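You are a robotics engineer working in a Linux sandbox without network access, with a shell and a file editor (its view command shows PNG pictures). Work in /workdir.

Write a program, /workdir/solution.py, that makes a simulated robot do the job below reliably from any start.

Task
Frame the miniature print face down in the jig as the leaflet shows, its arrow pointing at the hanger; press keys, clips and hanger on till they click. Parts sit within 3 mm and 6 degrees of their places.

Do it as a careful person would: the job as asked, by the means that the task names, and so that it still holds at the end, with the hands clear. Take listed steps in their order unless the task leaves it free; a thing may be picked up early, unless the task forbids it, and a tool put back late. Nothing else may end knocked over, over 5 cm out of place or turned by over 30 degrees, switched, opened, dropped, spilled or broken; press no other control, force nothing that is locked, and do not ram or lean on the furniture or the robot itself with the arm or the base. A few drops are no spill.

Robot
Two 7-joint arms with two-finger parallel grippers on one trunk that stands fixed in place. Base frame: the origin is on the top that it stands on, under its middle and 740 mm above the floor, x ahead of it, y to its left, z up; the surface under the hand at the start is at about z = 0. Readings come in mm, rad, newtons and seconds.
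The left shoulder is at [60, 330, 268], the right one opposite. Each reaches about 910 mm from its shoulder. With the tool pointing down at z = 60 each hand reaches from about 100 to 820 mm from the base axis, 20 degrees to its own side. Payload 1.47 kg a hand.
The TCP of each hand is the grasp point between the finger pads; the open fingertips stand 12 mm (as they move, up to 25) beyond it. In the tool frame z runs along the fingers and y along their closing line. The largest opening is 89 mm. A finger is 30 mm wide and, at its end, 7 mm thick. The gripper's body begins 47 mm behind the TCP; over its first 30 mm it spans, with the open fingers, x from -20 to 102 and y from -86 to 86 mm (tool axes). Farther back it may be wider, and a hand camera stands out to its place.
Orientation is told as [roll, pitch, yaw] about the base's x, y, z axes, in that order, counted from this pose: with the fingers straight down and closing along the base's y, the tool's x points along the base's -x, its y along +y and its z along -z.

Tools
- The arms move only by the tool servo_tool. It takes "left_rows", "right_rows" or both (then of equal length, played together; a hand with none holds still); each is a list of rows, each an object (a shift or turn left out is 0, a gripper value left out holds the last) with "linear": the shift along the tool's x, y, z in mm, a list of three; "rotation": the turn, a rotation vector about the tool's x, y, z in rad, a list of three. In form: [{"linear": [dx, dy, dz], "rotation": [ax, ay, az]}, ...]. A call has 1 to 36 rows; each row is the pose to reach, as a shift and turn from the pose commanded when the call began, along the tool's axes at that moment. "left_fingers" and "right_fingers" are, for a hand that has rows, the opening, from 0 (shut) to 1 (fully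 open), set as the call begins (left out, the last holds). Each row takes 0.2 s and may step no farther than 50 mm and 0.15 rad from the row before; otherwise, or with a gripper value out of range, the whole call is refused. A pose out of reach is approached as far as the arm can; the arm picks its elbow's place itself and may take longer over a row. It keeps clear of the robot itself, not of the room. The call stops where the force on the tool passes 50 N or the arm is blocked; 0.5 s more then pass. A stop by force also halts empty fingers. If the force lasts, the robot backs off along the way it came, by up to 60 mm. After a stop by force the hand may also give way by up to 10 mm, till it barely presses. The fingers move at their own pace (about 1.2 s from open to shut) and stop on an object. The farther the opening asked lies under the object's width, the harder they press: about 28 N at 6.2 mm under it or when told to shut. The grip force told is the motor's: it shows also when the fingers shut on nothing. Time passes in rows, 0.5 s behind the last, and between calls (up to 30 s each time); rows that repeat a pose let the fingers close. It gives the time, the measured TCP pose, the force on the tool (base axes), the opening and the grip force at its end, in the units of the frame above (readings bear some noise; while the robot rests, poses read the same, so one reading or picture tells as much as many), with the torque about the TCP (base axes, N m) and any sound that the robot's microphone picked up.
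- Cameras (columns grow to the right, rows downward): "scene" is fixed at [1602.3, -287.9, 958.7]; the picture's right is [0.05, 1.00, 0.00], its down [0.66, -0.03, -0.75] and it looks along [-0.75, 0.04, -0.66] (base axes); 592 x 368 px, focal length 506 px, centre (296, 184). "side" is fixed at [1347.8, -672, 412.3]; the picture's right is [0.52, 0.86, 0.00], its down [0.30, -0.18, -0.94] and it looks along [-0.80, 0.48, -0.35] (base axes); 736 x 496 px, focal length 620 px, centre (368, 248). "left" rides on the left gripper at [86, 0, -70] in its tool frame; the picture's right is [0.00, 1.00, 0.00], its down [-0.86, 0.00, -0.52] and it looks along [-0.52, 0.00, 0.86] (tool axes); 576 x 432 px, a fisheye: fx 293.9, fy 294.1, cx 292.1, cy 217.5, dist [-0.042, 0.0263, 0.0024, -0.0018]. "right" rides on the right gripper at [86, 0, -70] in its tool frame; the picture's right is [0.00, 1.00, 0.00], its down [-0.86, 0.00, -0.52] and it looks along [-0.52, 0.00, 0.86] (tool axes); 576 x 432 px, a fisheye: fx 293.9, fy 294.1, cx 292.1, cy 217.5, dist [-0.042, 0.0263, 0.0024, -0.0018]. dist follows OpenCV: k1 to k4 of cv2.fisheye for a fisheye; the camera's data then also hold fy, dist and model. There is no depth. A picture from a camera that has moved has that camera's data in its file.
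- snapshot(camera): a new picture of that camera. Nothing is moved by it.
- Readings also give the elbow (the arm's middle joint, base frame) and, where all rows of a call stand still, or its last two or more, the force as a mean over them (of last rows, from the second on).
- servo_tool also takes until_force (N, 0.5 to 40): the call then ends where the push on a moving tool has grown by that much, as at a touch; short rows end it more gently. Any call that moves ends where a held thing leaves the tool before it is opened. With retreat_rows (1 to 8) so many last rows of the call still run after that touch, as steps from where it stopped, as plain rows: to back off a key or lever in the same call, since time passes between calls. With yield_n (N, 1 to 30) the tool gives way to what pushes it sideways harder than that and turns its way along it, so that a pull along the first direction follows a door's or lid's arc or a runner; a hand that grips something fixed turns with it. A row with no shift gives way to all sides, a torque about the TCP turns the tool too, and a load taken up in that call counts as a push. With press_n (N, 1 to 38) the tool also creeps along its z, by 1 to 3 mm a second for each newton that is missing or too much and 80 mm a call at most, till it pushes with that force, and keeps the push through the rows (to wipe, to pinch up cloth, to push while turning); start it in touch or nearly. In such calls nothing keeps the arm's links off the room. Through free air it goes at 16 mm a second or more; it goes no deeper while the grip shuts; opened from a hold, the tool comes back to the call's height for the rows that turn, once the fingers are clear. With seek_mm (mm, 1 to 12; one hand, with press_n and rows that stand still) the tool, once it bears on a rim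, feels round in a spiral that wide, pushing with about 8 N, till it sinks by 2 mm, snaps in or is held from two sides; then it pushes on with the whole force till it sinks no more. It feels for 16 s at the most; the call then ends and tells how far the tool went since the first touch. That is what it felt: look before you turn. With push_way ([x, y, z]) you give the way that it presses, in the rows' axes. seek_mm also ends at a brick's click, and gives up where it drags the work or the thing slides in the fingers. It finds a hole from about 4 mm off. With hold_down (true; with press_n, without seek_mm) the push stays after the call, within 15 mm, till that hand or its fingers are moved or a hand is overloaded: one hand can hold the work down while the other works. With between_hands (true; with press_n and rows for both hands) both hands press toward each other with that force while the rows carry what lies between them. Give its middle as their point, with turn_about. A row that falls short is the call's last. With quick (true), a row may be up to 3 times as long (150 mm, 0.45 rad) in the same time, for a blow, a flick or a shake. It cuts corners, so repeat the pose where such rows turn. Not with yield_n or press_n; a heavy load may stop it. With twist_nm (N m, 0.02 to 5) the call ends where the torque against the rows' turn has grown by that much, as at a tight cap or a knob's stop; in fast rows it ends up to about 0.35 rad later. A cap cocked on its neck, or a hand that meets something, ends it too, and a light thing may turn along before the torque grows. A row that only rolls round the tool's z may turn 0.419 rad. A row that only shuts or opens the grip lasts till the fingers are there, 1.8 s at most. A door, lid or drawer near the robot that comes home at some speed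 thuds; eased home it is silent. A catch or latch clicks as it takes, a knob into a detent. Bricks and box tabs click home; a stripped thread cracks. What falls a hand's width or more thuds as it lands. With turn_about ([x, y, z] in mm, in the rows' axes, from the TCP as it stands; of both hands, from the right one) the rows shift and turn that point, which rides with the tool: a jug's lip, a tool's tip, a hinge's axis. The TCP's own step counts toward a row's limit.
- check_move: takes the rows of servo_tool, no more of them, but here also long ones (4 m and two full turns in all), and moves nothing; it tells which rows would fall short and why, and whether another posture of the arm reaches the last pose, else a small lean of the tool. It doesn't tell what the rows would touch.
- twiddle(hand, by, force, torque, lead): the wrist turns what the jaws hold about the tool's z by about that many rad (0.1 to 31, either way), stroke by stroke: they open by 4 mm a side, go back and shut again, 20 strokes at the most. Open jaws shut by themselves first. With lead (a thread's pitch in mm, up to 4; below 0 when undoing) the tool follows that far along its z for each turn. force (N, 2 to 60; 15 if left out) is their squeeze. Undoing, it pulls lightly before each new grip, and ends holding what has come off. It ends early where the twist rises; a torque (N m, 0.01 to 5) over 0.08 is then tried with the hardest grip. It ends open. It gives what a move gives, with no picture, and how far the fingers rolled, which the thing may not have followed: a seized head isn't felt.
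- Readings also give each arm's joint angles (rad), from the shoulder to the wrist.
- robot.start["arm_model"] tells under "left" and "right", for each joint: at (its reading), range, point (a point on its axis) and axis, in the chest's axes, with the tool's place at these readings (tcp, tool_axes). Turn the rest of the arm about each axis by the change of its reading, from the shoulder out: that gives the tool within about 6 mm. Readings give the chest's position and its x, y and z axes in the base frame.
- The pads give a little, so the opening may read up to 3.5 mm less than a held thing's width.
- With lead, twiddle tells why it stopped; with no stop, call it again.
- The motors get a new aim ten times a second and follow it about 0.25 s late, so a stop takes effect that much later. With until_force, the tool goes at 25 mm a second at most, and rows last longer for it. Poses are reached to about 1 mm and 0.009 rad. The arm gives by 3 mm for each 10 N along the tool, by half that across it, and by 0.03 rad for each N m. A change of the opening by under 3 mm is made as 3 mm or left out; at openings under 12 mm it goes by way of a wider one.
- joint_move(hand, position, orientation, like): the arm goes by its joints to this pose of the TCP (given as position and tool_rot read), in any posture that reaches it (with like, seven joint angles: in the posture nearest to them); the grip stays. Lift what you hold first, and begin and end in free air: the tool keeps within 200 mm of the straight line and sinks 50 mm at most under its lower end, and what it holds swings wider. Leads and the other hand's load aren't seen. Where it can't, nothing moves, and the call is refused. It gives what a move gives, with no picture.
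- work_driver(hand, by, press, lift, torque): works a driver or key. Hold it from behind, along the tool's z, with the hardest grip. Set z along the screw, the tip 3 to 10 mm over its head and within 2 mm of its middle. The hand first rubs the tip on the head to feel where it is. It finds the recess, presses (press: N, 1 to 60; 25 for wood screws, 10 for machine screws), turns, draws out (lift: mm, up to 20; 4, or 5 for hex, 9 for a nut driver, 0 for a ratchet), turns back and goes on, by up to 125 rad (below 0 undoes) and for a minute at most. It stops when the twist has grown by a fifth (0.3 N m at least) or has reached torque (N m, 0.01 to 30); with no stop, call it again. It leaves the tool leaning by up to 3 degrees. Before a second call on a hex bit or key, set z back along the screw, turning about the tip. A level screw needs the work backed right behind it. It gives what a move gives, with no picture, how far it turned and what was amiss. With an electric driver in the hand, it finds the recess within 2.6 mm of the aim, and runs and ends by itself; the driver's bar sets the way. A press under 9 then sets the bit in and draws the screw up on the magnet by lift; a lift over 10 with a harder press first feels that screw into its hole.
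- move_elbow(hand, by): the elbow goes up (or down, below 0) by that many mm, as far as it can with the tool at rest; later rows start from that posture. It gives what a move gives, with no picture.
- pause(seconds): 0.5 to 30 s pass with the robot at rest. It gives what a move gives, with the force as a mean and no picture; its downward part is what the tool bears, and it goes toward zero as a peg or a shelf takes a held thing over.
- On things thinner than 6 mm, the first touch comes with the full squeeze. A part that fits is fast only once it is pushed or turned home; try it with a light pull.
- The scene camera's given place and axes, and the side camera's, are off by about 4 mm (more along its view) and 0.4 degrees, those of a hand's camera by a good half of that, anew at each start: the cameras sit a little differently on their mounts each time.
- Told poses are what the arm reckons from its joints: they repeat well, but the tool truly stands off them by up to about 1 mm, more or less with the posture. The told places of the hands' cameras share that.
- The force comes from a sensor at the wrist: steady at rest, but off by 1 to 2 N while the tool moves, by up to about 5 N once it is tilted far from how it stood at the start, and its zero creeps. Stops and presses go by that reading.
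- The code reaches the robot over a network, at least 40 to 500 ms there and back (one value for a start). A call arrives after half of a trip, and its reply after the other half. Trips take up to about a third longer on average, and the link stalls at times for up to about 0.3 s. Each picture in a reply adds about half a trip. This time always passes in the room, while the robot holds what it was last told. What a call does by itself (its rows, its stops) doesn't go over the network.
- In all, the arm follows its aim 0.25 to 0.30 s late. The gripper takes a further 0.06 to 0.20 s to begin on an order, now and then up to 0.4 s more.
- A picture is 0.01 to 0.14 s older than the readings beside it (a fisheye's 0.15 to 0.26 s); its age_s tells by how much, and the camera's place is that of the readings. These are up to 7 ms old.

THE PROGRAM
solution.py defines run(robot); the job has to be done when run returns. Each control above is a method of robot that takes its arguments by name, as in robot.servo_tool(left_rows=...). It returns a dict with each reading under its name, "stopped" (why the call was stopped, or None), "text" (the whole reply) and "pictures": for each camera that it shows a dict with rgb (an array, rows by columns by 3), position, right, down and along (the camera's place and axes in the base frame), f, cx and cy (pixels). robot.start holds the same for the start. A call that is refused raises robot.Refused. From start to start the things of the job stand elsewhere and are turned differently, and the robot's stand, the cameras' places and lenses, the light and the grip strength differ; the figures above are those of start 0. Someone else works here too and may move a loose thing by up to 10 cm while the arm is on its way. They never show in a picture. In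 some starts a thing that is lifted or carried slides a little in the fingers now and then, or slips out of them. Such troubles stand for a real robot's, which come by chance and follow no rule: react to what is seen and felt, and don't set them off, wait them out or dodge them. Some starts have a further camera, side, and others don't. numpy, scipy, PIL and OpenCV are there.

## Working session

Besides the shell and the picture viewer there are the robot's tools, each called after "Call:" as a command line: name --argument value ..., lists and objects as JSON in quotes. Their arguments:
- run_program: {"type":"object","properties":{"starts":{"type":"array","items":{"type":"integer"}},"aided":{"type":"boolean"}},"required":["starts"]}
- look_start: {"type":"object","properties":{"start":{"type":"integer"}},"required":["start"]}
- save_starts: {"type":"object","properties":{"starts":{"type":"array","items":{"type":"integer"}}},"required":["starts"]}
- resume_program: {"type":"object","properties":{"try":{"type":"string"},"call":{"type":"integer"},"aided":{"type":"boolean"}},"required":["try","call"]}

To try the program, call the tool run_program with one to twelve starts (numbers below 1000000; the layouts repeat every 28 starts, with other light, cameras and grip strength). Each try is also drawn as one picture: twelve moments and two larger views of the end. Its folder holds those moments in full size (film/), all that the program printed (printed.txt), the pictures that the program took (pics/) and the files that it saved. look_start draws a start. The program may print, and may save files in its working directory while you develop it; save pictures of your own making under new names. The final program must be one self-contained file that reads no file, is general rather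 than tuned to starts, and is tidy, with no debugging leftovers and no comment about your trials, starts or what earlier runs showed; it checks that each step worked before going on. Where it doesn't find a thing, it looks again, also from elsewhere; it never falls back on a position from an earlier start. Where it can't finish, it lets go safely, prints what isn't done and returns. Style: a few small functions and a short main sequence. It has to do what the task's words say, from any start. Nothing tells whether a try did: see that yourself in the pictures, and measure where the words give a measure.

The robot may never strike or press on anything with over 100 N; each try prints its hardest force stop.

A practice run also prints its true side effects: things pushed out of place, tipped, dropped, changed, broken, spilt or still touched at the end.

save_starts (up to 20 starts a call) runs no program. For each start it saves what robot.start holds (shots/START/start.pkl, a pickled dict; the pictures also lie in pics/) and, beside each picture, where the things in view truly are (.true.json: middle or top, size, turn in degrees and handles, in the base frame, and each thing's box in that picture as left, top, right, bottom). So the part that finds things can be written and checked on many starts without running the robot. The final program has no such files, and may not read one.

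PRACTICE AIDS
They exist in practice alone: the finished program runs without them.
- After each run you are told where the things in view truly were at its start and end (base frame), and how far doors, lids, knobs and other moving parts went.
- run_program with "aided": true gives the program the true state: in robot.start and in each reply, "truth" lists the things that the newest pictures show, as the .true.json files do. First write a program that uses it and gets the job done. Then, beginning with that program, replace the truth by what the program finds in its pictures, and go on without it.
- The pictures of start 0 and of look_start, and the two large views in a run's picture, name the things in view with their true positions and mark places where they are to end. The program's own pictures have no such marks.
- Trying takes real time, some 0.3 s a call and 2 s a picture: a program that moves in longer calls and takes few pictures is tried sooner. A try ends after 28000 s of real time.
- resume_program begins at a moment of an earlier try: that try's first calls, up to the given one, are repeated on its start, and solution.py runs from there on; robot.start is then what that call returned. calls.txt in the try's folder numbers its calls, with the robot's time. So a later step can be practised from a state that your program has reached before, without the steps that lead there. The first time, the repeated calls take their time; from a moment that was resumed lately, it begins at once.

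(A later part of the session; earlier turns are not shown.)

Call:
run_program --starts '[1023,1024,1025,1026,1027,1028,1029,1030,1031,1032,1033,1034]'

```text
start 1023: the program ran to its end; ended at 1102 s after 752 calls; force stops 0; side effects: none; picture: runs/049_start1023/film.png
truly, at the start (base frame, mm): short frame rail middle [698.0, -557.0, 21.0], turned -135.0 degrees; long frame rail middle [737.0, -387.0, 21.0], turned 135.0 degrees; short frame rail middle [255.0, -79.0, 21.0], turned 17.0 degrees; long frame rail middle [382.0, -70.0, 21.0], turned 139.0 degrees; clear pane middle [580.0, -424.0, 18.0], turned 135.0 degrees; window mat middle [647.0, -491.0, 18.0], turned 135.0 degrees; miniature print middle [368.0, -212.0, 20.0], turned 135.0 degrees; backing board middle [345.0, -177.0, 22.0], turned -95.0 degrees; butterfly key middle [855.0, -432.0, 16.0], turned -74.0 degrees; butterfly key middle [748.0, -466.0, 16.0], turned 126.0 degrees; butterfly key middle [426.0, 44.0, 16.0], turned 79.0 degrees; butterfly key middle [551.0, -37.0, 16.0], turned 162.0 degrees; brass clip middle [712.0, -210.0, 15.0], turned -171.0 degrees; brass clip middle [670.0, -292.0, 15.0], turned -62.0 degrees; brass clip middle [499.0, -138.0, 15.0], turned -111.0 degrees; brass clip middle [493.0, -83.0, 15.0], turned 65.0 degrees
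truly, at the end (base frame, mm): short frame rail middle [478.0, -313.0, 35.0], turned -45.0 degrees; long frame rail middle [559.0, -290.0, 35.0], turned 45.0 degrees; short frame rail middle [582.0, -209.0, 35.0], turned 135.0 degrees; long frame rail middle [501.0, -233.0, 35.0], turned -135.0 degrees; clear pane middle [531.0, -261.0, 28.0], turned -45.0 degrees; window mat middle [530.0, -261.0, 30.0], turned -45.0 degrees; miniature print middle [529.0, -261.0, 32.0], turned -45.0 degrees; backing board middle [529.0, -261.0, 39.0], turned 135.0 degrees; butterfly key middle [446.0, -284.0, 34.0], turned -135.0 degrees; butterfly key middle [553.0, -177.0, 34.0], turned -43.0 degrees; butterfly key middle [614.0, -238.0, 34.0], turned 45.0 degrees; butterfly key middle [507.0, -345.0, 34.0], turned -45.0 degrees; brass clip middle [577.0, -214.0, 47.0], turned 135.0 degrees; brass clip middle [506.0, -237.0, 47.0], turned -135.0 degrees; brass clip middle [554.0, -285.0, 47.0], turned 45.0 degrees; brass clip middle [483.0, -308.0, 47.0], turned -45.0 degrees

start 1024: the program ran to its end; ended at 1049 s after 684 calls; force stops 0; side effects: none; picture: runs/049_start1024/film.png
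truly, at the start (base frame, mm): short frame rail middle [707.0, -585.0, 21.0], turned -2.0 degrees; long frame rail middle [797.0, -462.0, 21.0], turned -44.0 degrees; short frame rail middle [247.0, -62.0, 21.0], turned -133.0 degrees; long frame rail middle [377.0, -32.0, 21.0], turned -31.0 degrees; clear pane middle [580.0, -424.0, 18.0], turned 135.0 degrees; window mat middle [647.0, -491.0, 18.0], turned 135.0 degrees; miniature print middle [368.0, -212.0, 20.0], turned 135.0 degrees; backing board middle [369.0, -178.0, 24.0], turned 73.0 degrees; butterfly key middle [687.0, -215.0, 16.0], turned 165.0 degrees; butterfly key middle [631.0, -167.0, 16.0], turned 151.0 degrees; butterfly key middle [779.0, -256.0, 16.0], turned -122.0 degrees; butterfly key middle [582.0, -104.0, 16.0], turned 44.0 degrees; brass clip middle [673.0, -286.0, 15.0], turned -41.0 degrees; brass clip middle [878.0, -441.0, 15.0], turned 171.0 degrees; brass clip middle [489.0, -134.0, 15.0], turned 157.0 degrees; brass clip middle [437.0, 67.0, 15.0], turned 178.0 degrees
truly, at the end (base frame, mm): short frame rail middle [478.0, -313.0, 35.0], turned -45.0 degrees; long frame rail middle [501.0, -233.0, 35.0], turned -135.0 degrees; short frame rail middle [582.0, -209.0, 35.0], turned 135.0 degrees; long frame rail middle [560.0, -290.0, 35.0], turned 45.0 degrees; clear pane middle [531.0, -261.0, 28.0], turned -45.0 degrees; window mat middle [529.0, -261.0, 30.0], turned -45.0 degrees; miniature print middle [530.0, -261.0, 32.0], turned -45.0 degrees; backing board middle [529.0, -261.0, 39.0], turned 135.0 degrees; butterfly key middle [507.0, -345.0, 34.0], turned -45.0 degrees; butterfly key middle [615.0, -238.0, 34.0], turned 45.0 degrees; butterfly key middle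 [446.0, -284.0, 34.0], turned -135.0 degrees; butterfly key middle [554.0, -177.0, 34.0], turned -45.0 degrees; brass clip middle [578.0, -214.0, 47.0], turned 135.0 degrees; brass clip middle [483.0, -308.0, 47.0], turned -47.0 degrees; brass clip middle [506.0, -237.0, 47.0], turned -133.0 degrees; brass clip middle [555.0, -285.0, 47.0], turned 46.0 degrees

start 1025: the program ran to its end; ended at 1048 s after 677 calls; force stops 0; side effects: none; picture: runs/049_start1025/film.png
truly, at the start (base frame, mm): short frame rail middle [709.0, -575.0, 21.0], turned -38.0 degrees; long frame rail middle [737.0, -387.0, 21.0], turned 135.0 degrees; short frame rail middle [233.0, -49.0, 21.0], turned 64.0 degrees; long frame rail middle [405.0, -55.0, 21.0], turned 135.0 degrees; clear pane middle [580.0, -424.0, 18.0], turned 135.0 degrees; window mat middle [647.0, -491.0, 18.0], turned 135.0 degrees; miniature print middle [368.0, -212.0, 18.0], turned 135.0 degrees; backing board middle [321.0, -114.0, 22.0], turned -54.0 degrees; butterfly key middle [759.0, -296.0, 16.0], turned 175.0 degrees; butterfly key middle [811.0, -342.0, 16.0], turned 59.0 degrees; butterfly key middle [506.0, -66.0, 16.0], turned -46.0 degrees; butterfly key middle [404.0, -119.0, 16.0], turned -125.0 degrees; brass clip middle [666.0, -284.0, 15.0], turned 32.0 degrees; brass clip middle [593.0, -335.0, 15.0], turned 149.0 degrees; brass clip middle [480.0, -141.0, 15.0], turned 112.0 degrees; brass clip middle [410.0, 8.0, 15.0], turned 103.0 degrees
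truly, at the end (base frame, mm): short frame rail middle [478.0, -313.0, 35.0], turned -45.0 degrees; long frame rail middle [559.0, -290.0, 35.0], turned 45.0 degrees; short frame rail middle [582.0, -210.0, 35.0], turned 135.0 degrees; long frame rail middle [501.0, -233.0, 35.0], turned -135.0 degrees; clear pane middle [530.0, -262.0, 28.0], turned -45.0 degrees; window mat middle [530.0, -261.0, 30.0], turned -45.0 degrees; miniature print middle [530.0, -262.0, 32.0], turned -45.0 degrees; backing board middle [529.0, -262.0, 39.0], turned 135.0 degrees; butterfly key middle [553.0, -177.0, 34.0], turned -45.0 degrees; butterfly key middle [446.0, -284.0, 34.0], turned 45.0 degrees; butterfly key middle [507.0, -345.0, 34.0], turned 133.0 degrees; butterfly key middle [614.0, -239.0, 34.0], turned -135.0 degrees; brass clip middle [506.0, -237.0, 47.0], turned -133.0 degrees; brass clip middle [483.0, -308.0, 47.0], turned -45.0 degrees; brass clip middle [554.0, -286.0, 47.0], turned 46.0 degrees; brass clip middle [577.0, -214.0, 47.0], turned 136.0 degrees

start 1026: the program ran to its end; ended at 1070 s after 720 calls; force stops 0; side effects: none; picture: runs/049_start1026/film.png
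truly, at the start (base frame, mm): short frame rail middle [698.0, -557.0, 21.0], turned -135.0 degrees; long frame rail middle [737.0, -387.0, 21.0], turned 135.0 degrees; short frame rail middle [231.0, -51.0, 21.0], turned -62.0 degrees; long frame rail middle [387.0, -65.0, 21.0], turned 141.0 degrees; clear pane middle [580.0, -424.0, 18.0], turned 135.0 degrees; window mat middle [647.0, -491.0, 18.0], turned 135.0 degrees; miniature print middle [368.0, -212.0, 18.0], turned 135.0 degrees; backing board middle [373.0, -193.0, 25.0], turned 63.0 degrees; butterfly key middle [820.0, -349.0, 16.0], turned -104.0 degrees; butterfly key middle [753.0, -484.0, 16.0], turned -156.0 degrees; butterfly key middle [489.0, -74.0, 16.0], turned 41.0 degrees; butterfly key middle [410.0, -7.0, 16.0], turned 19.0 degrees; brass clip middle [657.0, -156.0, 15.0], turned -107.0 degrees; brass clip middle [613.0, -323.0, 15.0], turned 94.0 degrees; brass clip middle [287.0, 14.0, 15.0], turned -58.0 degrees; brass clip middle [452.0, -160.0, 15.0], turned 147.0 degrees
truly, at the end (base frame, mm): short frame rail middle [478.0, -313.0, 35.0], turned -45.0 degrees; long frame rail middle [559.0, -290.0, 35.0], turned 45.0 degrees; short frame rail middle [582.0, -210.0, 35.0], turned 135.0 degrees; long frame rail middle [501.0, -233.0, 35.0], turned -135.0 degrees; clear pane middle [530.0, -261.0, 28.0], turned -45.0 degrees; window mat middle [530.0, -261.0, 30.0], turned -45.0 degrees; miniature print middle [530.0, -262.0, 32.0], turned -45.0 degrees; backing board middle [529.0, -262.0, 39.0], turned 135.0 degrees; butterfly key middle [446.0, -284.0, 34.0], turned -135.0 degrees; butterfly key middle [614.0, -239.0, 34.0], turned -135.0 degrees; butterfly key middle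 [554.0, -177.0, 34.0], turned -45.0 degrees; butterfly key middle [507.0, -345.0, 34.0], turned -45.0 degrees; brass clip middle [578.0, -214.0, 47.0], turned 136.0 degrees; brass clip middle [483.0, -308.0, 47.0], turned -46.0 degrees; brass clip middle [554.0, -286.0, 47.0], turned 45.0 degrees; brass clip middle [506.0, -238.0, 47.0], turned -136.0 degrees

start 1027: the program ran to its end; ended at 1074 s after 673 calls; force stops 0; side effects: none; picture: runs/049_start1027/film.png
truly, at the start (base frame, mm): short frame rail middle [719.0, -556.0, 21.0], turned 20.0 degrees; long frame rail middle [750.0, -393.0, 21.0], turned 126.0 degrees; short frame rail middle [255.0, -49.0, 21.0], turned -16.0 degrees; long frame rail middle [405.0, -55.0, 21.0], turned 135.0 degrees; clear pane middle [580.0, -424.0, 18.0], turned 135.0 degrees; window mat middle [647.0, -491.0, 18.0], turned 135.0 degrees; miniature print middle [368.0, -212.0, 18.0], turned 135.0 degrees; backing board middle [301.0, -145.0, 23.0], turned 135.0 degrees; butterfly key middle [767.0, -284.0, 16.0], turned 89.0 degrees; butterfly key middle [699.0, -194.0, 16.0], turned 99.0 degrees; butterfly key middle [474.0, -165.0, 16.0], turned 138.0 degrees; butterfly key middle [519.0, 1.0, 16.0], turned 103.0 degrees; brass clip middle [884.0, -431.0, 15.0], turned -49.0 degrees; brass clip middle [666.0, -260.0, 15.0], turned 135.0 degrees; brass clip middle [438.0, 73.0, 15.0], turned -53.0 degrees; brass clip middle [520.0, -90.0, 15.0], turned -129.0 degrees
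truly, at the end (base frame, mm): short frame rail middle [478.0, -313.0, 35.0], turned -45.0 degrees; long frame rail middle [501.0, -233.0, 35.0], turned -135.0 degrees; short frame rail middle [582.0, -210.0, 35.0], turned 135.0 degrees; long frame rail middle [560.0, -290.0, 35.0], turned 45.0 degrees; clear pane middle [531.0, -261.0, 28.0], turned -45.0 degrees; window mat middle [529.0, -262.0, 30.0], turned -45.0 degrees; miniature print middle [530.0, -262.0, 32.0], turned -45.0 degrees; backing board middle [529.0, -262.0, 39.0], turned 135.0 degrees; butterfly key middle [446.0, -284.0, 34.0], turned 44.0 degrees; butterfly key middle [615.0, -239.0, 34.0], turned 45.0 degrees; butterfly key middle [554.0, -178.0, 34.0], turned -45.0 degrees; butterfly key middle [507.0, -345.0, 34.0], turned -45.0 degrees; brass clip middle [483.0, -308.0, 47.0], turned -46.0 degrees; brass clip middle [578.0, -214.0, 47.0], turned 135.0 degrees; brass clip middle [506.0, -237.0, 47.0], turned -135.0 degrees; brass clip middle [555.0, -285.0, 47.0], turned 45.0 degrees

start 1028: the program ran to its end; ended at 1144 s after 749 calls; force stops 0; side effects: none; picture: runs/049_start1028/film.png
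truly, at the start (base frame, mm): short frame rail middle [741.0, -557.0, 21.0], turned -25.0 degrees; long frame rail middle [737.0, -387.0, 21.0], turned 135.0 degrees; short frame rail middle [258.0, -126.0, 21.0], turned 54.0 degrees; long frame rail middle [454.0, -77.0, 21.0], turned -45.0 degrees; clear pane middle [580.0, -424.0, 18.0], turned 135.0 degrees; window mat middle [647.0, -491.0, 18.0], turned 135.0 degrees; miniature print middle [368.0, -212.0, 18.0], turned 135.0 degrees; backing board middle [390.0, -183.0, 25.0], turned 118.0 degrees; butterfly key middle [694.0, -277.0, 16.0], turned 3.0 degrees; butterfly key middle [809.0, -492.0, 16.0], turned 49.0 degrees; butterfly key middle [310.0, -32.0, 16.0], turned -54.0 degrees; butterfly key middle [489.0, -25.0, 16.0], turned -152.0 degrees; brass clip middle [750.0, -298.0, 15.0], turned -166.0 degrees; brass clip middle [684.0, -395.0, 15.0], turned 66.0 degrees; brass clip middle [346.0, -84.0, 15.0], turned 136.0 degrees; brass clip middle [339.0, 61.0, 15.0], turned 37.0 degrees
truly, at the end (base frame, mm): short frame rail middle [478.0, -313.0, 35.0], turned -45.0 degrees; long frame rail middle [560.0, -290.0, 35.0], turned 45.0 degrees; short frame rail middle [582.0, -209.0, 35.0], turned 135.0 degrees; long frame rail middle [502.0, -233.0, 35.0], turned -135.0 degrees; clear pane middle [531.0, -261.0, 28.0], turned -45.0 degrees; window mat middle [529.0, -262.0, 30.0], turned -45.0 degrees; miniature print middle [530.0, -261.0, 32.0], turned -45.0 degrees; backing board middle [529.0, -261.0, 39.0], turned 135.0 degrees; butterfly key middle [507.0, -345.0, 34.0], turned -45.0 degrees; butterfly key middle [446.0, -284.0, 34.0], turned 45.0 degrees; butterfly key middle [615.0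, -238.0, 34.0], turned -137.0 degrees; butterfly key middle [554.0, -177.0, 34.0], turned 135.0 degrees; brass clip middle [578.0, -214.0, 47.0], turned 136.0 degrees; brass clip middle [506.0, -237.0, 47.0], turned -135.0 degrees; brass clip middle [483.0, -308.0, 47.0], turned -44.0 degrees; brass clip middle [555.0, -285.0, 47.0], turned 44.0 degrees

start 1029: the program ran to its end; ended at 3436 s after 1922 calls; force stops 0; side effects: none; picture: runs/049_start1029/film.png
truly, at the start (base frame, mm): short frame rail middle [698.0, -557.0, 21.0], turned -135.0 degrees; long frame rail middle [821.0, -338.0, 21.0], turned -44.0 degrees; short frame rail middle [215.0, -59.0, 21.0], turned 45.0 degrees; long frame rail middle [405.0, -55.0, 21.0], turned 135.0 degrees; clear pane middle [580.0, -424.0, 18.0], turned 135.0 degrees; window mat middle [647.0, -491.0, 18.0], turned 135.0 degrees; miniature print middle [368.0, -212.0, 18.0], turned 135.0 degrees; backing board middle [315.0, -101.0, 22.0], turned -179.0 degrees; butterfly key middle [692.0, -309.0, 16.0], turned -9.0 degrees; butterfly key middle [653.0, -145.0, 16.0], turned 142.0 degrees; butterfly key middle [493.0, -142.0, 16.0], turned 112.0 degrees; butterfly key middle [588.0, -89.0, 16.0], turned -120.0 degrees; brass clip middle [753.0, -492.0, 15.0], turned 25.0 degrees; brass clip middle [777.0, -355.0, 15.0], turned 41.0 degrees; brass clip middle [615.0, -123.0, 15.0], turned 5.0 degrees; brass clip middle [409.0, 100.0, 15.0], turned -16.0 degrees
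truly, at the end (base frame, mm): short frame rail middle [580.0, -209.0, 35.0], turned 135.0 degrees; long frame rail middle [500.0, -232.0, 35.0], turned -135.0 degrees; short frame rail middle [477.0, -313.0, 35.0], turned -45.0 degrees; long frame rail middle [558.0, -290.0, 35.0], turned 45.0 degrees; clear pane middle [529.0, -261.0, 28.0], turned -45.0 degrees; window mat middle [528.0, -261.0, 30.0], turned -45.0 degrees; miniature print middle [528.0, -261.0, 32.0], turned -45.0 degrees; backing board middle [527.0, -261.0, 39.0], turned 135.0 degrees; butterfly key middle [505.0, -345.0, 34.0], turned 135.0 degrees; butterfly key middle [613.0, -238.0, 34.0], turned 48.0 degrees; butterfly key middle [552.0, -177.0, 34.0], turned -45.0 degrees; butterfly key middle [445.0, -284.0, 34.0], turned -135.0 degrees; brass clip middle [481.0, -308.0, 47.0], turned -44.0 degrees; brass clip middle [575.0, -214.0, 47.0], turned 134.0 degrees; brass clip middle [505.0, -237.0, 47.0], turned -134.0 degrees; brass clip middle [553.0, -285.0, 47.0], turned 46.0 degrees

start 1030: the program ran to its end; ended at 1073 s after 653 calls; force stops 0; side effects: none; picture: runs/049_start1030/film.png
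truly, at the start (base frame, mm): short frame rail middle [698.0, -557.0, 21.0], turned -135.0 degrees; long frame rail middle [737.0, -387.0, 21.0], turned 135.0 degrees; short frame rail middle [239.0, -97.0, 21.0], turned -135.0 degrees; long frame rail middle [424.0, -76.0, 21.0], turned -33.0 degrees; clear pane middle [580.0, -424.0, 18.0], turned 135.0 degrees; window mat middle [647.0, -491.0, 18.0], turned 135.0 degrees; miniature print middle [368.0, -212.0, 18.0], turned 135.0 degrees; backing board middle [341.0, -150.0, 24.0], turned 17.0 degrees; butterfly key middle [575.0, -63.0, 16.0], turned 139.0 degrees; butterfly key middle [630.0, -163.0, 16.0], turned -69.0 degrees; butterfly key middle [691.0, -169.0, 16.0], turned 102.0 degrees; butterfly key middle [453.0, 14.0, 16.0], turned -111.0 degrees; brass clip middle [830.0, -322.0, 15.0], turned -81.0 degrees; brass clip middle [658.0, -280.0, 15.0], turned -56.0 degrees; brass clip middle [339.0, 31.0, 15.0], turned -144.0 degrees; brass clip middle [370.0, 63.0, 15.0], turned 151.0 degrees
truly, at the end (base frame, mm): short frame rail middle [479.0, -313.0, 35.0], turned -45.0 degrees; long frame rail middle [502.0, -233.0, 35.0], turned -135.0 degrees; short frame rail middle [582.0, -209.0, 35.0], turned 135.0 degrees; long frame rail middle [560.0, -290.0, 35.0], turned 45.0 degrees; clear pane middle [531.0, -261.0, 28.0], turned -45.0 degrees; window mat middle [530.0, -261.0, 30.0], turned -45.0 degrees; miniature print middle [530.0, -262.0, 32.0], turned -45.0 degrees; backing board middle [529.0, -261.0, 39.0], turned 135.0 degrees; butterfly key middle [615.0, -238.0, 34.0], turned 46.0 degrees; butterfly key middle [554.0, -177.0, 34.0], turned 135.0 degrees; butterfly key middle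 [507.0, -345.0, 34.0], turned -47.0 degrees; butterfly key middle [447.0, -284.0, 34.0], turned -135.0 degrees; brass clip middle [483.0, -308.0, 47.0], turned -45.0 degrees; brass clip middle [577.0, -214.0, 47.0], turned 134.0 degrees; brass clip middle [555.0, -285.0, 47.0], turned 45.0 degrees; brass clip middle [507.0, -237.0, 47.0], turned -133.0 degrees

start 1031: the program ran to its end; ended at 2962 s after 1544 calls; force stops 0; side effects: none; picture: runs/049_start1031/film.png
truly, at the start (base frame, mm): short frame rail middle [698.0, -557.0, 21.0], turned -135.0 degrees; long frame rail middle [822.0, -446.0, 21.0], turned -57.0 degrees; short frame rail middle [242.0, -62.0, 21.0], turned -96.0 degrees; long frame rail middle [480.0, -54.0, 21.0], turned -137.0 degrees; clear pane middle [580.0, -424.0, 18.0], turned 135.0 degrees; window mat middle [647.0, -491.0, 18.0], turned 135.0 degrees; miniature print middle [368.0, -212.0, 18.0], turned 135.0 degrees; backing board middle [387.0, 23.0, 21.0], turned -179.0 degrees; butterfly key middle [500.0, -131.0, 16.0], turned 145.0 degrees; butterfly key middle [452.0, -149.0, 16.0], turned -60.0 degrees; butterfly key middle [596.0, -98.0, 16.0], turned 81.0 degrees; butterfly key middle [610.0, -327.0, 16.0], turned -96.0 degrees; brass clip middle [697.0, -368.0, 15.0], turned -39.0 degrees; brass clip middle [739.0, -267.0, 15.0], turned 12.0 degrees; brass clip middle [464.0, 4.0, 15.0], turned 135.0 degrees; brass clip middle [531.0, -88.0, 15.0], turned -82.0 degrees
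truly, at the end (base frame, mm): short frame rail middle [479.0, -313.0, 35.0], turned -45.0 degrees; long frame rail middle [501.0, -233.0, 35.0], turned -135.0 degrees; short frame rail middle [582.0, -210.0, 35.0], turned 135.0 degrees; long frame rail middle [559.0, -290.0, 35.0], turned 45.0 degrees; clear pane middle [531.0, -261.0, 28.0], turned -45.0 degrees; window mat middle [530.0, -261.0, 30.0], turned -45.0 degrees; miniature print middle [531.0, -261.0, 32.0], turned -45.0 degrees; backing board middle [531.0, -261.0, 39.0], turned 135.0 degrees; butterfly key middle [554.0, -178.0, 34.0], turned -45.0 degrees; butterfly key middle [614.0, -238.0, 34.0], turned -135.0 degrees; butterfly key middle [446.0, -285.0, 34.0], turned 45.0 degrees; butterfly key middle [507.0, -345.0, 34.0], turned 135.0 degrees; brass clip middle [613.0, -310.0, 15.0], turned -16.0 degrees; brass clip middle [467.0, -118.0, 12.0], turned 14.0 degrees; brass clip middle [554.0, -285.0, 47.0], turned 45.0 degrees; brass clip middle [506.0, -238.0, 47.0], turned -135.0 degrees
Not done: the fallen clip is not in the fingers, so these are not fitted: clip, clip, hanger

start 1032: the program ran to its end; ended at 1499 s after 867 calls; force stops 0; side effects: none; picture: runs/049_start1032/film.png
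truly, at the start (base frame, mm): short frame rail middle [698.0, -557.0, 21.0], turned -135.0 degrees; long frame rail middle [737.0, -387.0, 21.0], turned 135.0 degrees; short frame rail middle [208.0, -70.0, 21.0], turned -124.0 degrees; long frame rail middle [405.0, -55.0, 21.0], turned 135.0 degrees; clear pane middle [580.0, -424.0, 18.0], turned 135.0 degrees; window mat middle [647.0, -491.0, 18.0], turned 135.0 degrees; miniature print middle [368.0, -212.0, 18.0], turned 135.0 degrees; backing board middle [301.0, -145.0, 23.0], turned 135.0 degrees; butterfly key middle [836.0, -383.0, 16.0], turned -41.0 degrees; butterfly key middle [844.0, -325.0, 16.0], turned -21.0 degrees; butterfly key middle [690.0, -201.0, 16.0], turned 58.0 degrees; butterfly key middle [629.0, -150.0, 16.0], turned 121.0 degrees; brass clip middle [535.0, -101.0, 15.0], turned 70.0 degrees; brass clip middle [878.0, -396.0, 15.0], turned -88.0 degrees; brass clip middle [583.0, -116.0, 15.0], turned -94.0 degrees; brass clip middle [304.0, -32.0, 15.0], turned 12.0 degrees
truly, at the end (base frame, mm): short frame rail middle [476.0, -315.0, 35.0], turned -46.0 degrees; long frame rail middle [500.0, -235.0, 35.0], turned -136.0 degrees; short frame rail middle [582.0, -214.0, 35.0], turned 134.0 degrees; long frame rail middle [557.0, -294.0, 35.0], turned 44.0 degrees; clear pane middle [529.0, -264.0, 28.0], turned -46.0 degrees; window mat middle [647.0, -491.0, 18.0], turned 135.0 degrees; miniature print middle [368.0, -212.0, 18.0], turned 135.0 degrees; backing board middle [301.0, -145.0, 23.0], turned 135.0 degrees; butterfly key middle [613.0, -244.0, 34.0], turned -136.0 degrees; butterfly key middle [444.0, -286.0, 34.0], turned -135.0 degrees; butterfly key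 middle [504.0, -348.0, 34.0], turned -48.0 degrees; butterfly key middle [554.0, -181.0, 34.0], turned -46.0 degrees; brass clip middle [535.0, -101.0, 15.0], turned 70.0 degrees; brass clip middle [878.0, -396.0, 15.0], turned -88.0 degrees; brass clip middle [583.0, -116.0, 15.0], turned -94.0 degrees; brass clip middle [304.0, -32.0, 15.0], turned 12.0 degrees
Not done: the pane can't be got at, so these are not fitted: pane, mat, print, backing, clip, clip, clip, clip, hanger

start 1033: the program ran to its end; ended at 1002 s after 668 calls; force stops 0; side effects: none; picture: runs/049_start1033/film.png
truly, at the start (base frame, mm): short frame rail middle [678.0, -609.0, 21.0], turned 56.0 degrees; long frame rail middle [696.0, -311.0, 21.0], turned 20.0 degrees; short frame rail middle [209.0, -119.0, 21.0], turned 145.0 degrees; long frame rail middle [370.0, -90.0, 21.0], turned 135.0 degrees; clear pane middle [545.0, -459.0, 18.0], turned 135.0 degrees; window mat middle [612.0, -527.0, 18.0], turned 135.0 degrees; miniature print middle [332.0, -247.0, 18.0], turned 135.0 degrees; backing board middle [304.0, -206.0, 24.0], turned -9.0 degrees; butterfly key middle [526.0, -134.0, 16.0], turned 83.0 degrees; butterfly key middle [837.0, -432.0, 16.0], turned -47.0 degrees; butterfly key middle [569.0, -177.0, 16.0], turned 96.0 degrees; butterfly key middle [495.0, -44.0, 16.0], turned 150.0 degrees; brass clip middle [513.0, -417.0, 15.0], turned -48.0 degrees; brass clip middle [712.0, -439.0, 15.0], turned -104.0 degrees; brass clip middle [352.0, -4.0, 15.0], turned -150.0 degrees; brass clip middle [257.0, -10.0, 15.0], turned -10.0 degrees
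truly, at the end (base frame, mm): short frame rail middle [547.0, -245.0, 35.0], turned 135.0 degrees; long frame rail middle [524.0, -325.0, 35.0], turned 45.0 degrees; short frame rail middle [443.0, -348.0, 35.0], turned -45.0 degrees; long frame rail middle [466.0, -268.0, 35.0], turned -135.0 degrees; clear pane middle [495.0, -297.0, 28.0], turned -45.0 degrees; window mat middle [494.0, -297.0, 30.0], turned -45.0 degrees; miniature print middle [494.0, -297.0, 32.0], turned -45.0 degrees; backing board middle [494.0, -297.0, 39.0], turned 135.0 degrees; butterfly key middle [472.0, -380.0, 34.0], turned -45.0 degrees; butterfly key middle [411.0, -320.0, 34.0], turned -135.0 degrees; butterfly key middle [518.0, -213.0, 34.0], turned -45.0 degrees; butterfly key middle [579.0, -274.0, 34.0], turned 46.0 degrees; brass clip middle [448.0, -344.0, 47.0], turned -45.0 degrees; brass clip middle [519.0, -321.0, 47.0], turned 45.0 degrees; brass clip middle [542.0, -250.0, 47.0], turned 136.0 degrees; brass clip middle [471.0, -273.0, 47.0], turned -136.0 degrees

start 1034: the program ran to its end; ended at 1049 s after 600 calls; force stops 0; side effects: none; picture: runs/049_start1034/film.png
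truly, at the start (base frame, mm): short frame rail middle [649.0, -561.0, 21.0], turned -34.0 degrees; long frame rail middle [732.0, -392.0, 21.0], turned -42.0 degrees; short frame rail middle [135.0, -79.0, 21.0], turned -113.0 degrees; long frame rail middle [260.0, 52.0, 21.0], turned -41.0 degrees; clear pane middle [509.0, -424.0, 18.0], turned 135.0 degrees; window mat middle [576.0, -491.0, 18.0], turned 135.0 degrees; miniature print middle [297.0, -212.0, 18.0], turned 135.0 degrees; backing board middle [245.0, -168.0, 21.0], turned 132.0 degrees; butterfly key middle [742.0, -292.0, 16.0], turned -109.0 degrees; butterfly key middle [540.0, -100.0, 16.0], turned 149.0 degrees; butterfly key middle [426.0, -23.0, 16.0], turned -130.0 degrees; butterfly key middle [292.0, -74.0, 16.0], turned -40.0 degrees; brass clip middle [601.0, -159.0, 15.0], turned 177.0 degrees; brass clip middle [641.0, -437.0, 15.0], turned -140.0 degrees; brass clip middle [404.0, -102.0, 15.0], turned -100.0 degrees; brass clip middle [189.0, -11.0, 15.0], turned 77.0 degrees
truly, at the end (base frame, mm): short frame rail middle [512.0, -209.0, 35.0], turned 135.0 degrees; long frame rail middle [431.0, -233.0, 35.0], turned -135.0 degrees; short frame rail middle [408.0, -313.0, 35.0], turned -45.0 degrees; long frame rail middle [489.0, -290.0, 35.0], turned 45.0 degrees; clear pane middle [460.0, -261.0, 28.0], turned -45.0 degrees; window mat middle [459.0, -262.0, 30.0], turned -45.0 degrees; miniature print middle [459.0, -262.0, 32.0], turned -45.0 degrees; backing board middle [459.0, -262.0, 39.0], turned 135.0 degrees; butterfly key middle [544.0, -239.0, 34.0], turned -135.0 degrees; butterfly key middle [436.0, -345.0, 34.0], turned -46.0 degrees; butterfly key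 middle [376.0, -284.0, 34.0], turned -135.0 degrees; butterfly key middle [483.0, -177.0, 34.0], turned 135.0 degrees; brass clip middle [412.0, -308.0, 47.0], turned -44.0 degrees; brass clip middle [484.0, -285.0, 47.0], turned 45.0 degrees; brass clip middle [436.0, -237.0, 47.0], turned -134.0 degrees; brass clip middle [507.0, -214.0, 47.0], turned 135.0 degrees
```

```bash
cd /workdir/runs; for s in 049_start10{23..34}; do echo $s $(wc -l < $s/calls.txt) $(cat $s/printed.txt | tr '\n' ' ' | cut -c1-200); done; cat /workdir/dev/clean.py; cat /workdir/dev/calls.py; cat /tmp/m.py
```

```text
049_start1023 752
049_start1024 684
049_start1025 677
049_start1026 720
049_start1027 673
049_start1028 749
049_start1029 1921
049_start1030 653
049_start1031 1543 Not done: the fallen clip is not in the fingers, so these are not fitted: clip, clip, hanger
049_start1032 867 Not done: the pane can't be got at, so these are not fitted: pane, mat, print, backing, clip, clip, clip, clip, hanger
049_start1033 668
049_start1034 600
from data import *
def cl(r):
    d='/workdir/runs/045_start%d'%r;fs=[f for f in sorted(glob.glob(d+'/pics/*.png'),key=lambda f:int(f.split('/')[-1].split('_')[0])) if '/000_' not in f]
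    ref=sorted(x for x in glob.glob('/workdir/runs/0[34]*_start*/s0.pkl') if int(x.split('start')[-1].split('/')[0])%28==r%28 and '041' not in x)[-1]
    b=arms(state(ref[:-7],0));vs=[View(load_pic(f),CAMERA_IN_HAND,89) for f in fs[:4]]
    b.jig,mount=adjusted(vs,b.jig,CAMERA_IN_HAND);b.board=b.jig@pose(16);b.fitted=[Part(PLATE,b.jig)];b.right.mount=mount
    print(ref,'jig',six_of(b.jig)*S,'mount',six_of(inv(CAMERA_IN_HAND)@mount)*S,[round(fit([v],JIG,b.jig,(.3,.3,.3,0,0,0)).support,2) for v in vs])
    return b,(lambda k,o=89:View(load_pic(fs[k]),mount,o)),fs
import sys,re
def seq(d,a=0,z=9999):
    t=0;out=[]
    for l in (l.split() for l in open(d+'/calls.txt')):
        dt=float(l[1])-t;t=float(l[1])
        if a<=int(l[0])<=z: out.append((int(l[0]),{'servo_tool':'','joint_move':'J','snapshot':'S'}.get(l[3],l[3]),dt))
    return out
if __name__=='__main__':
    o=seq(sys.argv[1],*map(int,sys.argv[2:]));s='';i=0
    while i<len(o):
        n=0
        while i+3*n+2<len(o) and [x[1] for x in o[i+3*n:i+3*n+3]]==['J','','S']: n+=1
        if n>=3: s+='\n[%d: %d views]\n'%(o[i][0],n);i+=3*n;continue
        s+=('%d'%o[i][0] if o[i][1] else '')+'%s%s%.1f '%(o[i][1],':'*bool(o[i][1]),o[i][2]);i+=1
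    print(s)
import sys;sys.path.insert(0,'/workdir/dev')
from clean import *
import calls
r=int(sys.argv[1]);d='/workdir/runs/045_start%d'%r
fs=[f for f in sorted(glob.glob(d+'/pics/*.png'),key=lambda f:int(f.split('/')[-1].split('_')[0])) if '/000_' not in f]
snaps=[c[0] for c in calls.seq(d) if c[1]=='S'];ims=[]
for c in map(int,sys.argv[2:]):
    im=cv2.imread(fs[snaps.index(c)])[...,::-1].copy();cv2.putText(im,'%d #%d'%(c,snaps.index(c)),(5,20),0,.6,(255,255,0),2);ims.append(im)
show(ims,3)
```

View /workdir/runs/049_start1032/film.png

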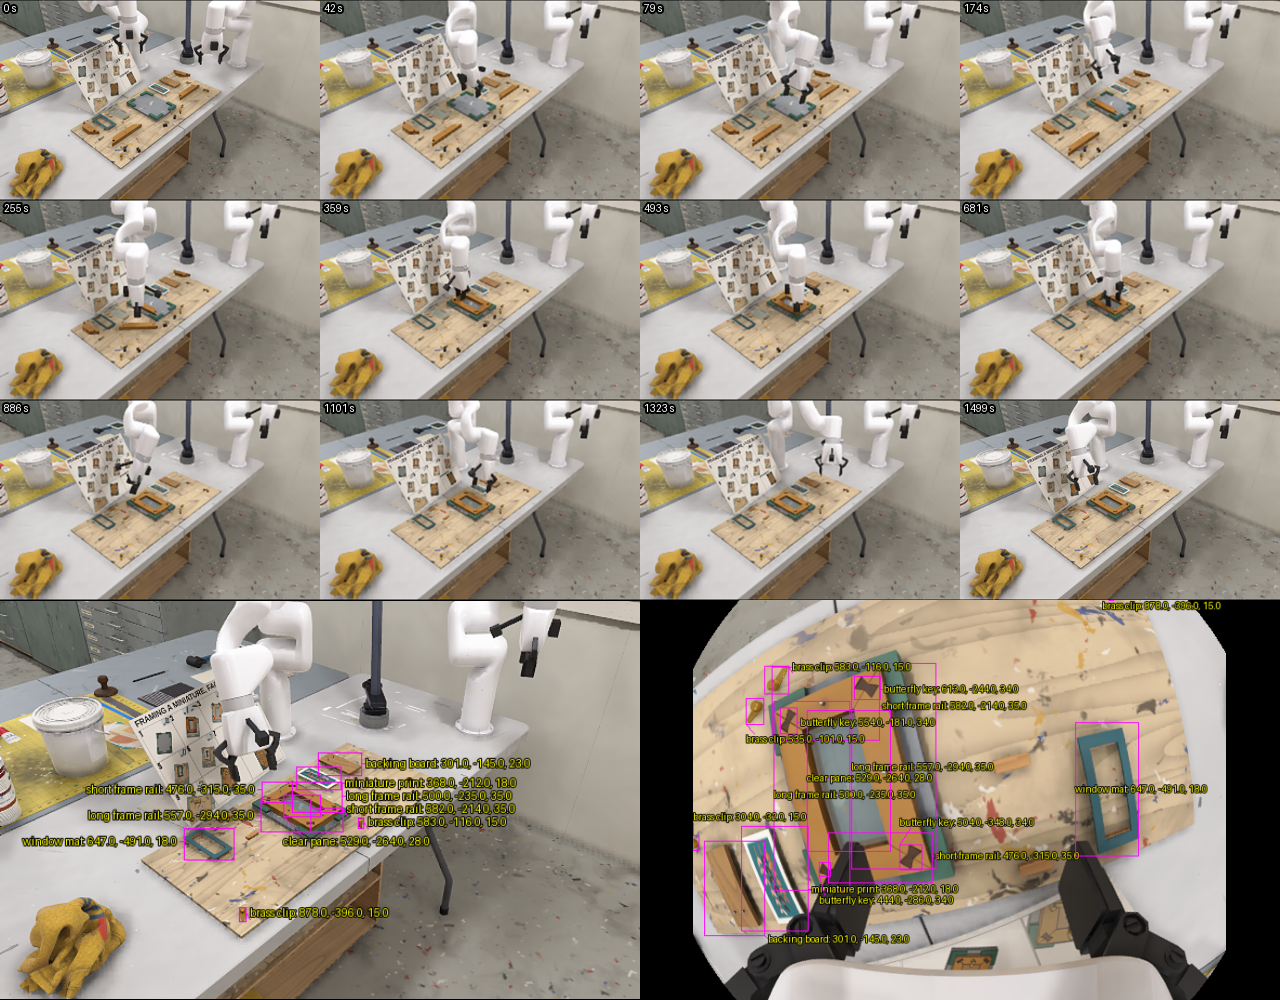

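View /workdir/runs/049_start1031/film.png

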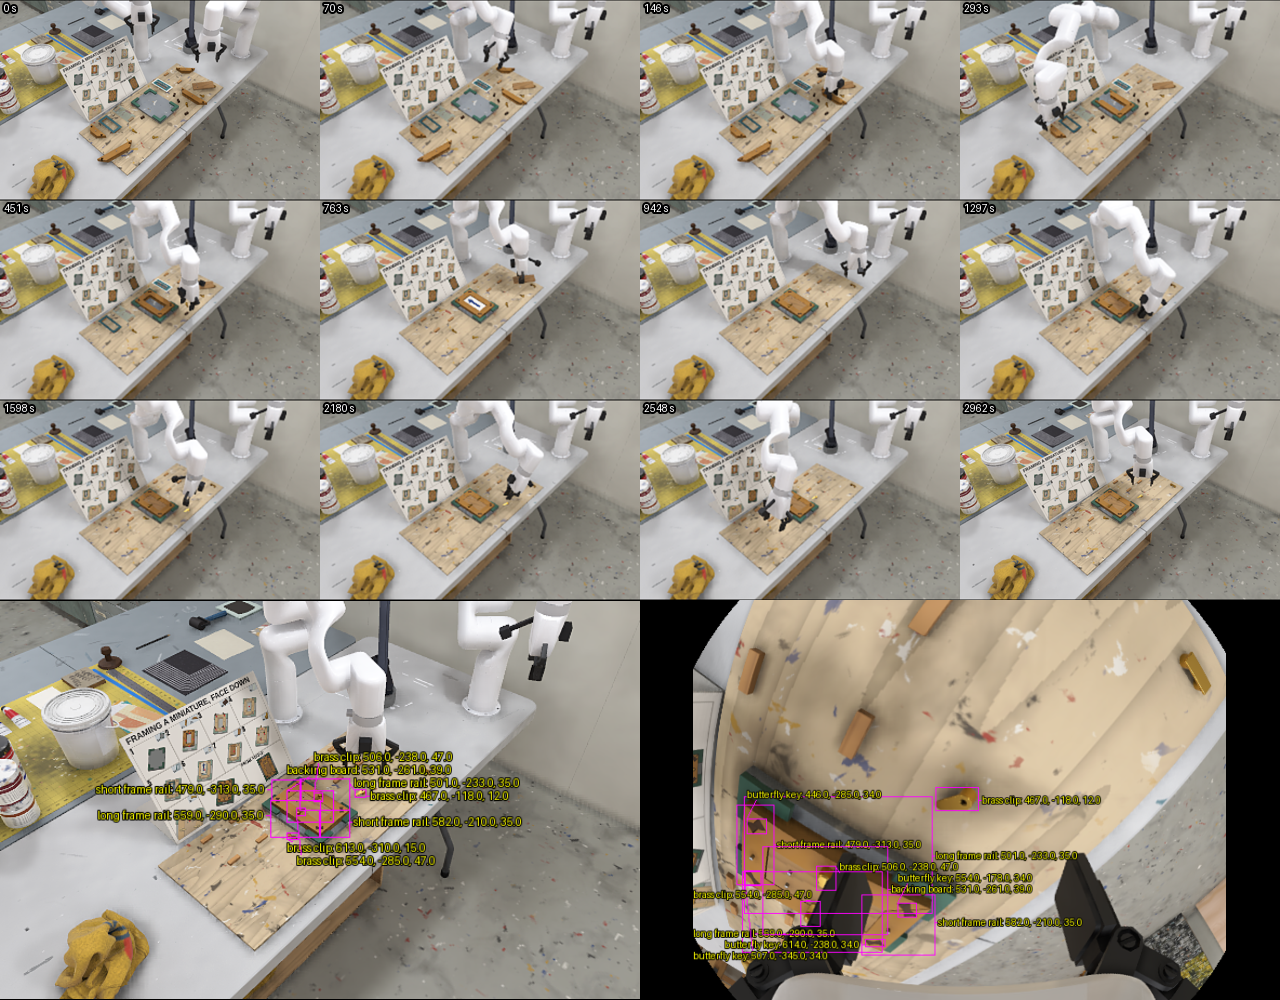

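```bash
cd /workdir/dev; sed -i "s#045_start#049_start#" clean.py /tmp/m.py; python3 calls.py /workdir/runs/049_start1032 250 620; echo; python3 calls.py /workdir/runs/049_start1031 600 1544; head -3 /workdir/runs/049_start1032/calls.txt
```

```text
250S:0.1 1.0 1.3 253S:0.2 1.1 1.3 256S:0.1 1.1 1.3 259S:0.1 1.7 2.1 1.9 1.5 1.0 265J:3.9 1.3 2.6 268S:0.1 1.8 1.9 2.1 1.9 273S:0.1 1.1 275J:2.2 1.5 2.7 1.7 1.3 1.1 281J:4.2 1.3 2.3 284S:0.1 1.9 1.9 2.1 1.9 289S:0.2 1.1 291J:5.7 1.5 293S:0.1 1.1 1.3 296S:0.1 1.1 1.3 299S:0.2 1.7 2.1 2.0 17.5 2.1 1.9 1.5 1.0 308J:2.7 1.3 2.3 311S:0.1 1.8 1.9 2.1 1.9 316S:0.1 1.1 318J:2.0 1.5 2.5 1.9 1.3 0.9 324J:5.1 1.3 2.3 327S:0.2 1.8 1.9 2.1 1.9 332S:0.1 1.0 334J:5.6 1.2 336S:0.2 1.1 1.3 339S:0.1 1.1 1.3 342S:0.1 1.1 1.3 345S:0.2 1.0 1.3 348S:0.2 2.3 1.6 0.9 352J:2.3 2.1 0.9 2.0 2.4 2.1 2.1 1.0 2.3 361J:1.5 1.3 0.9 3.9 2.3 2.1 2.1 1.1 2.3 370J:2.2 2.0 1.0 3.8 2.3 2.1 2.1 1.1 2.3 379J:1.7 1.3 0.9 3.9 2.3 2.1 2.1 1.0 2.3 388J:1.7 1.2 1.3 391S:0.1 1.9 2.0 2.2 1.9 396S:0.2 1.1 398J:4.9 1.3 400S:0.1 1.1 1.3 403S:0.1 1.5 1.5 1.1 2.2 408J:2.7 1.3 2.5 1.1 2.3 4.1 414J:2.8 1.2 2.5 0.9 1.1 1.9 0.9 1.1 1.3 423J:4.6 1.3 2.5 0.9 1.1 1.9 0.9 1.1 1.2 432J:2.9 1.3 2.5 0.9 1.1 1.9 0.9 1.1 1.2 441J:4.3 1.3 2.6 0.9 1.1 1.9 0.9 1.0 1.0 2.2 451J:4.3 1.3 2.6 1.1 2.3 3.7 457J:2.7 1.3 2.5 0.9 1.1 1.9 0.9 1.1 1.3 466J:4.6 1.3 2.5 0.9 1.1 1.9 0.9 1.1 1.3 475J:2.8 1.3 2.6 0.9 1.0 1.9 0.9 1.1 1.3 484J:4.2 1.4 2.6 0.9 1.1 1.8 1.0 1.1 0.9 2.3 494J:4.3 1.3 2.6 1.1 2.3 0.9 0.9 1.3 1.3 1.2 
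[504: 10 views]
31.0 0.9 1.3 1.2 1.3 
[539: 10 views]
32.5 570J:4.0 1.3 2.5 0.8 1.1 5.5 0.9 0.8 2.5 
[579: 10 views]
32.8 610J:2.1 1.3 2.5 0.8 1.2 7.3 0.9 1.1 2.9 619J:1.2 1.3 

2.3 601S:0.3 
[602: 8 views]
1.3 627J:3.4 1.5 629S:0.3 1.3 631J:5.9 1.4 633S:0.4 15.8 1.2 636J:2.1 1.6 3.1 2.1 2.1 1.3 642J:1.8 1.7 2.4 1.9 1.3 3.3 1.0 
[649: 11 views]
1.3 683J:3.5 1.4 685S:0.3 1.3 687J:5.9 1.4 689S:0.4 14.0 1.1 692J:5.6 1.6 3.2 2.3 2.0 1.3 698J:2.1 1.6 2.4 1.7 1.2 3.3 1.1 
[705: 11 views]
1.3 739J:3.5 1.5 741S:0.3 1.3 743J:5.9 1.4 745S:0.4 13.0 747J:1.6 1.5 1.6 750S:0.3 2.5 2.1 3.1 1.5 1.0 1.5 1.4 3.4 1.5 
[760: 11 views]
1.3 794J:3.5 1.5 796S:0.3 1.2 798J:5.9 1.5 800S:0.3 13.0 1.0 803J:5.7 1.6 3.1 2.1 2.0 1.3 809J:1.7 1.6 2.5 1.8 1.3 3.3 1.0 
[816: 11 views]
1.3 850J:3.7 1.4 852S:0.3 1.3 854J:5.9 1.5 856S:0.3 11.4 858J:7.1 1.5 1.8 861S:0.4 2.4 2.1 3.6 1.4 1.1 1.4 1.5 3.2 1.5 
[871: 11 views]
1.3 905J:3.6 1.4 907S:0.3 1.3 909J:6.0 1.4 911S:0.3 14.5 1.0 914J:2.1 1.7 3.1 2.3 2.0 1.3 920J:1.7 1.8 2.5 1.8 1.4 3.1 1.1 
[927: 11 views]
1.2 961J:3.7 1.4 963S:0.3 1.3 965J:6.0 1.4 967S:0.4 12.8 969J:7.3 1.5 1.8 972S:0.3 2.5 2.1 3.1 1.5 1.0 1.5 1.4 3.3 1.4 
[982: 11 views]
1.3 1016J:3.6 1.5 1018S:0.3 1.2 1020J:6.0 1.4 1022S:0.4 13.5 1.0 1025J:5.6 1.7 3.1 2.2 2.1 1.1 1031J:1.8 1.7 2.4 1.6 1.3 3.2 1.1 
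[1038: 11 views]
1.3 1072J:3.6 1.5 1074S:0.3 1.2 1076J:6.0 1.4 1078S:0.3 11.8 1080J:7.2 1.5 1.9 1083S:0.3 2.4 2.1 2.7 1.4 1.0 1.7 1.4 3.1 1.5 
[1093: 11 views]
1.3 1127J:3.6 1.5 1129S:0.3 1.3 1131J:5.9 1.5 1133S:0.3 13.0 1.0 1136J:5.6 1.6 3.1 2.3 2.0 1.1 1142J:1.6 1.7 2.4 1.8 1.3 3.2 1.1 
[1149: 11 views]
1.3 1183J:3.6 1.5 1185S:0.3 1.3 1187J:5.9 1.5 1189S:0.3 14.5 1.0 1192J:4.6 1.7 3.1 2.7 2.0 1.2 1198J:1.6 1.6 2.4 1.8 1.4 3.2 1.2 
[1205: 11 views]
1.2 1239J:3.7 1.4 1241S:0.3 1.3 1243J:5.9 1.5 1245S:0.3 3.6 1247J:6.1 1.4 1.9 1250S:0.3 2.1 2.1 2.2 2.1 1255S:0.3 1.8 1257J:3.8 1258J:3.5 2.1 3.0 1.9 1.4 2.6 1.1 
[1265: 11 views]
1.3 1299J:3.7 1.4 1301S:0.3 1.3 1303J:5.9 1.5 1305S:0.4 13.2 1307J:3.9 1.5 2.5 1310S:0.3 2.1 2.0 2.3 2.0 1315S:0.4 1.3 1317J:2.1 1.1 1.0 1.5 3.8 1.5 
[1323: 11 views]
1.2 1357J:3.7 1.4 1359S:0.4 1.2 1361J:6.0 1.5 1363S:0.3 16.4 1.1 1366J:1.8 1.7 3.1 2.1 2.1 1.1 1372J:1.8 1.7 2.5 1.8 1.3 3.2 1.1 
[1379: 11 views]
1.2 1413J:3.7 1.4 1415S:0.4 1.2 1417J:6.0 1.4 1419S:0.4 13.7 1421J:7.1 1.5 1.8 1424S:0.4 2.5 2.0 3.6 1.5 1.1 1.4 1.5 3.2 1.5 
[1434: 11 views]
1.5 1468J:3.6 1.4 1470S:0.4 1.4 1472J:6.0 1.6 1474S:0.3 16.0 1.0 1477J:5.4 1.7 3.0 2.3 2.0 1.3 1483J:1.6 1.8 2.5 1.6 1.3 3.3 1.1 
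[1490: 11 views]
1.2 1524J:3.7 1.5 1526S:0.3 1.2 1528J:6.0 1.5 1530S:0.3 13.0 1532J:7.1 1.5 1.9 1535S:0.3 2.4 2.1 2.7 1.3 1.0 1.6 1.4 3.3 
1 6.4 s joint_move
2 8.5 s servo_tool
3 11.3 s joint_move
```

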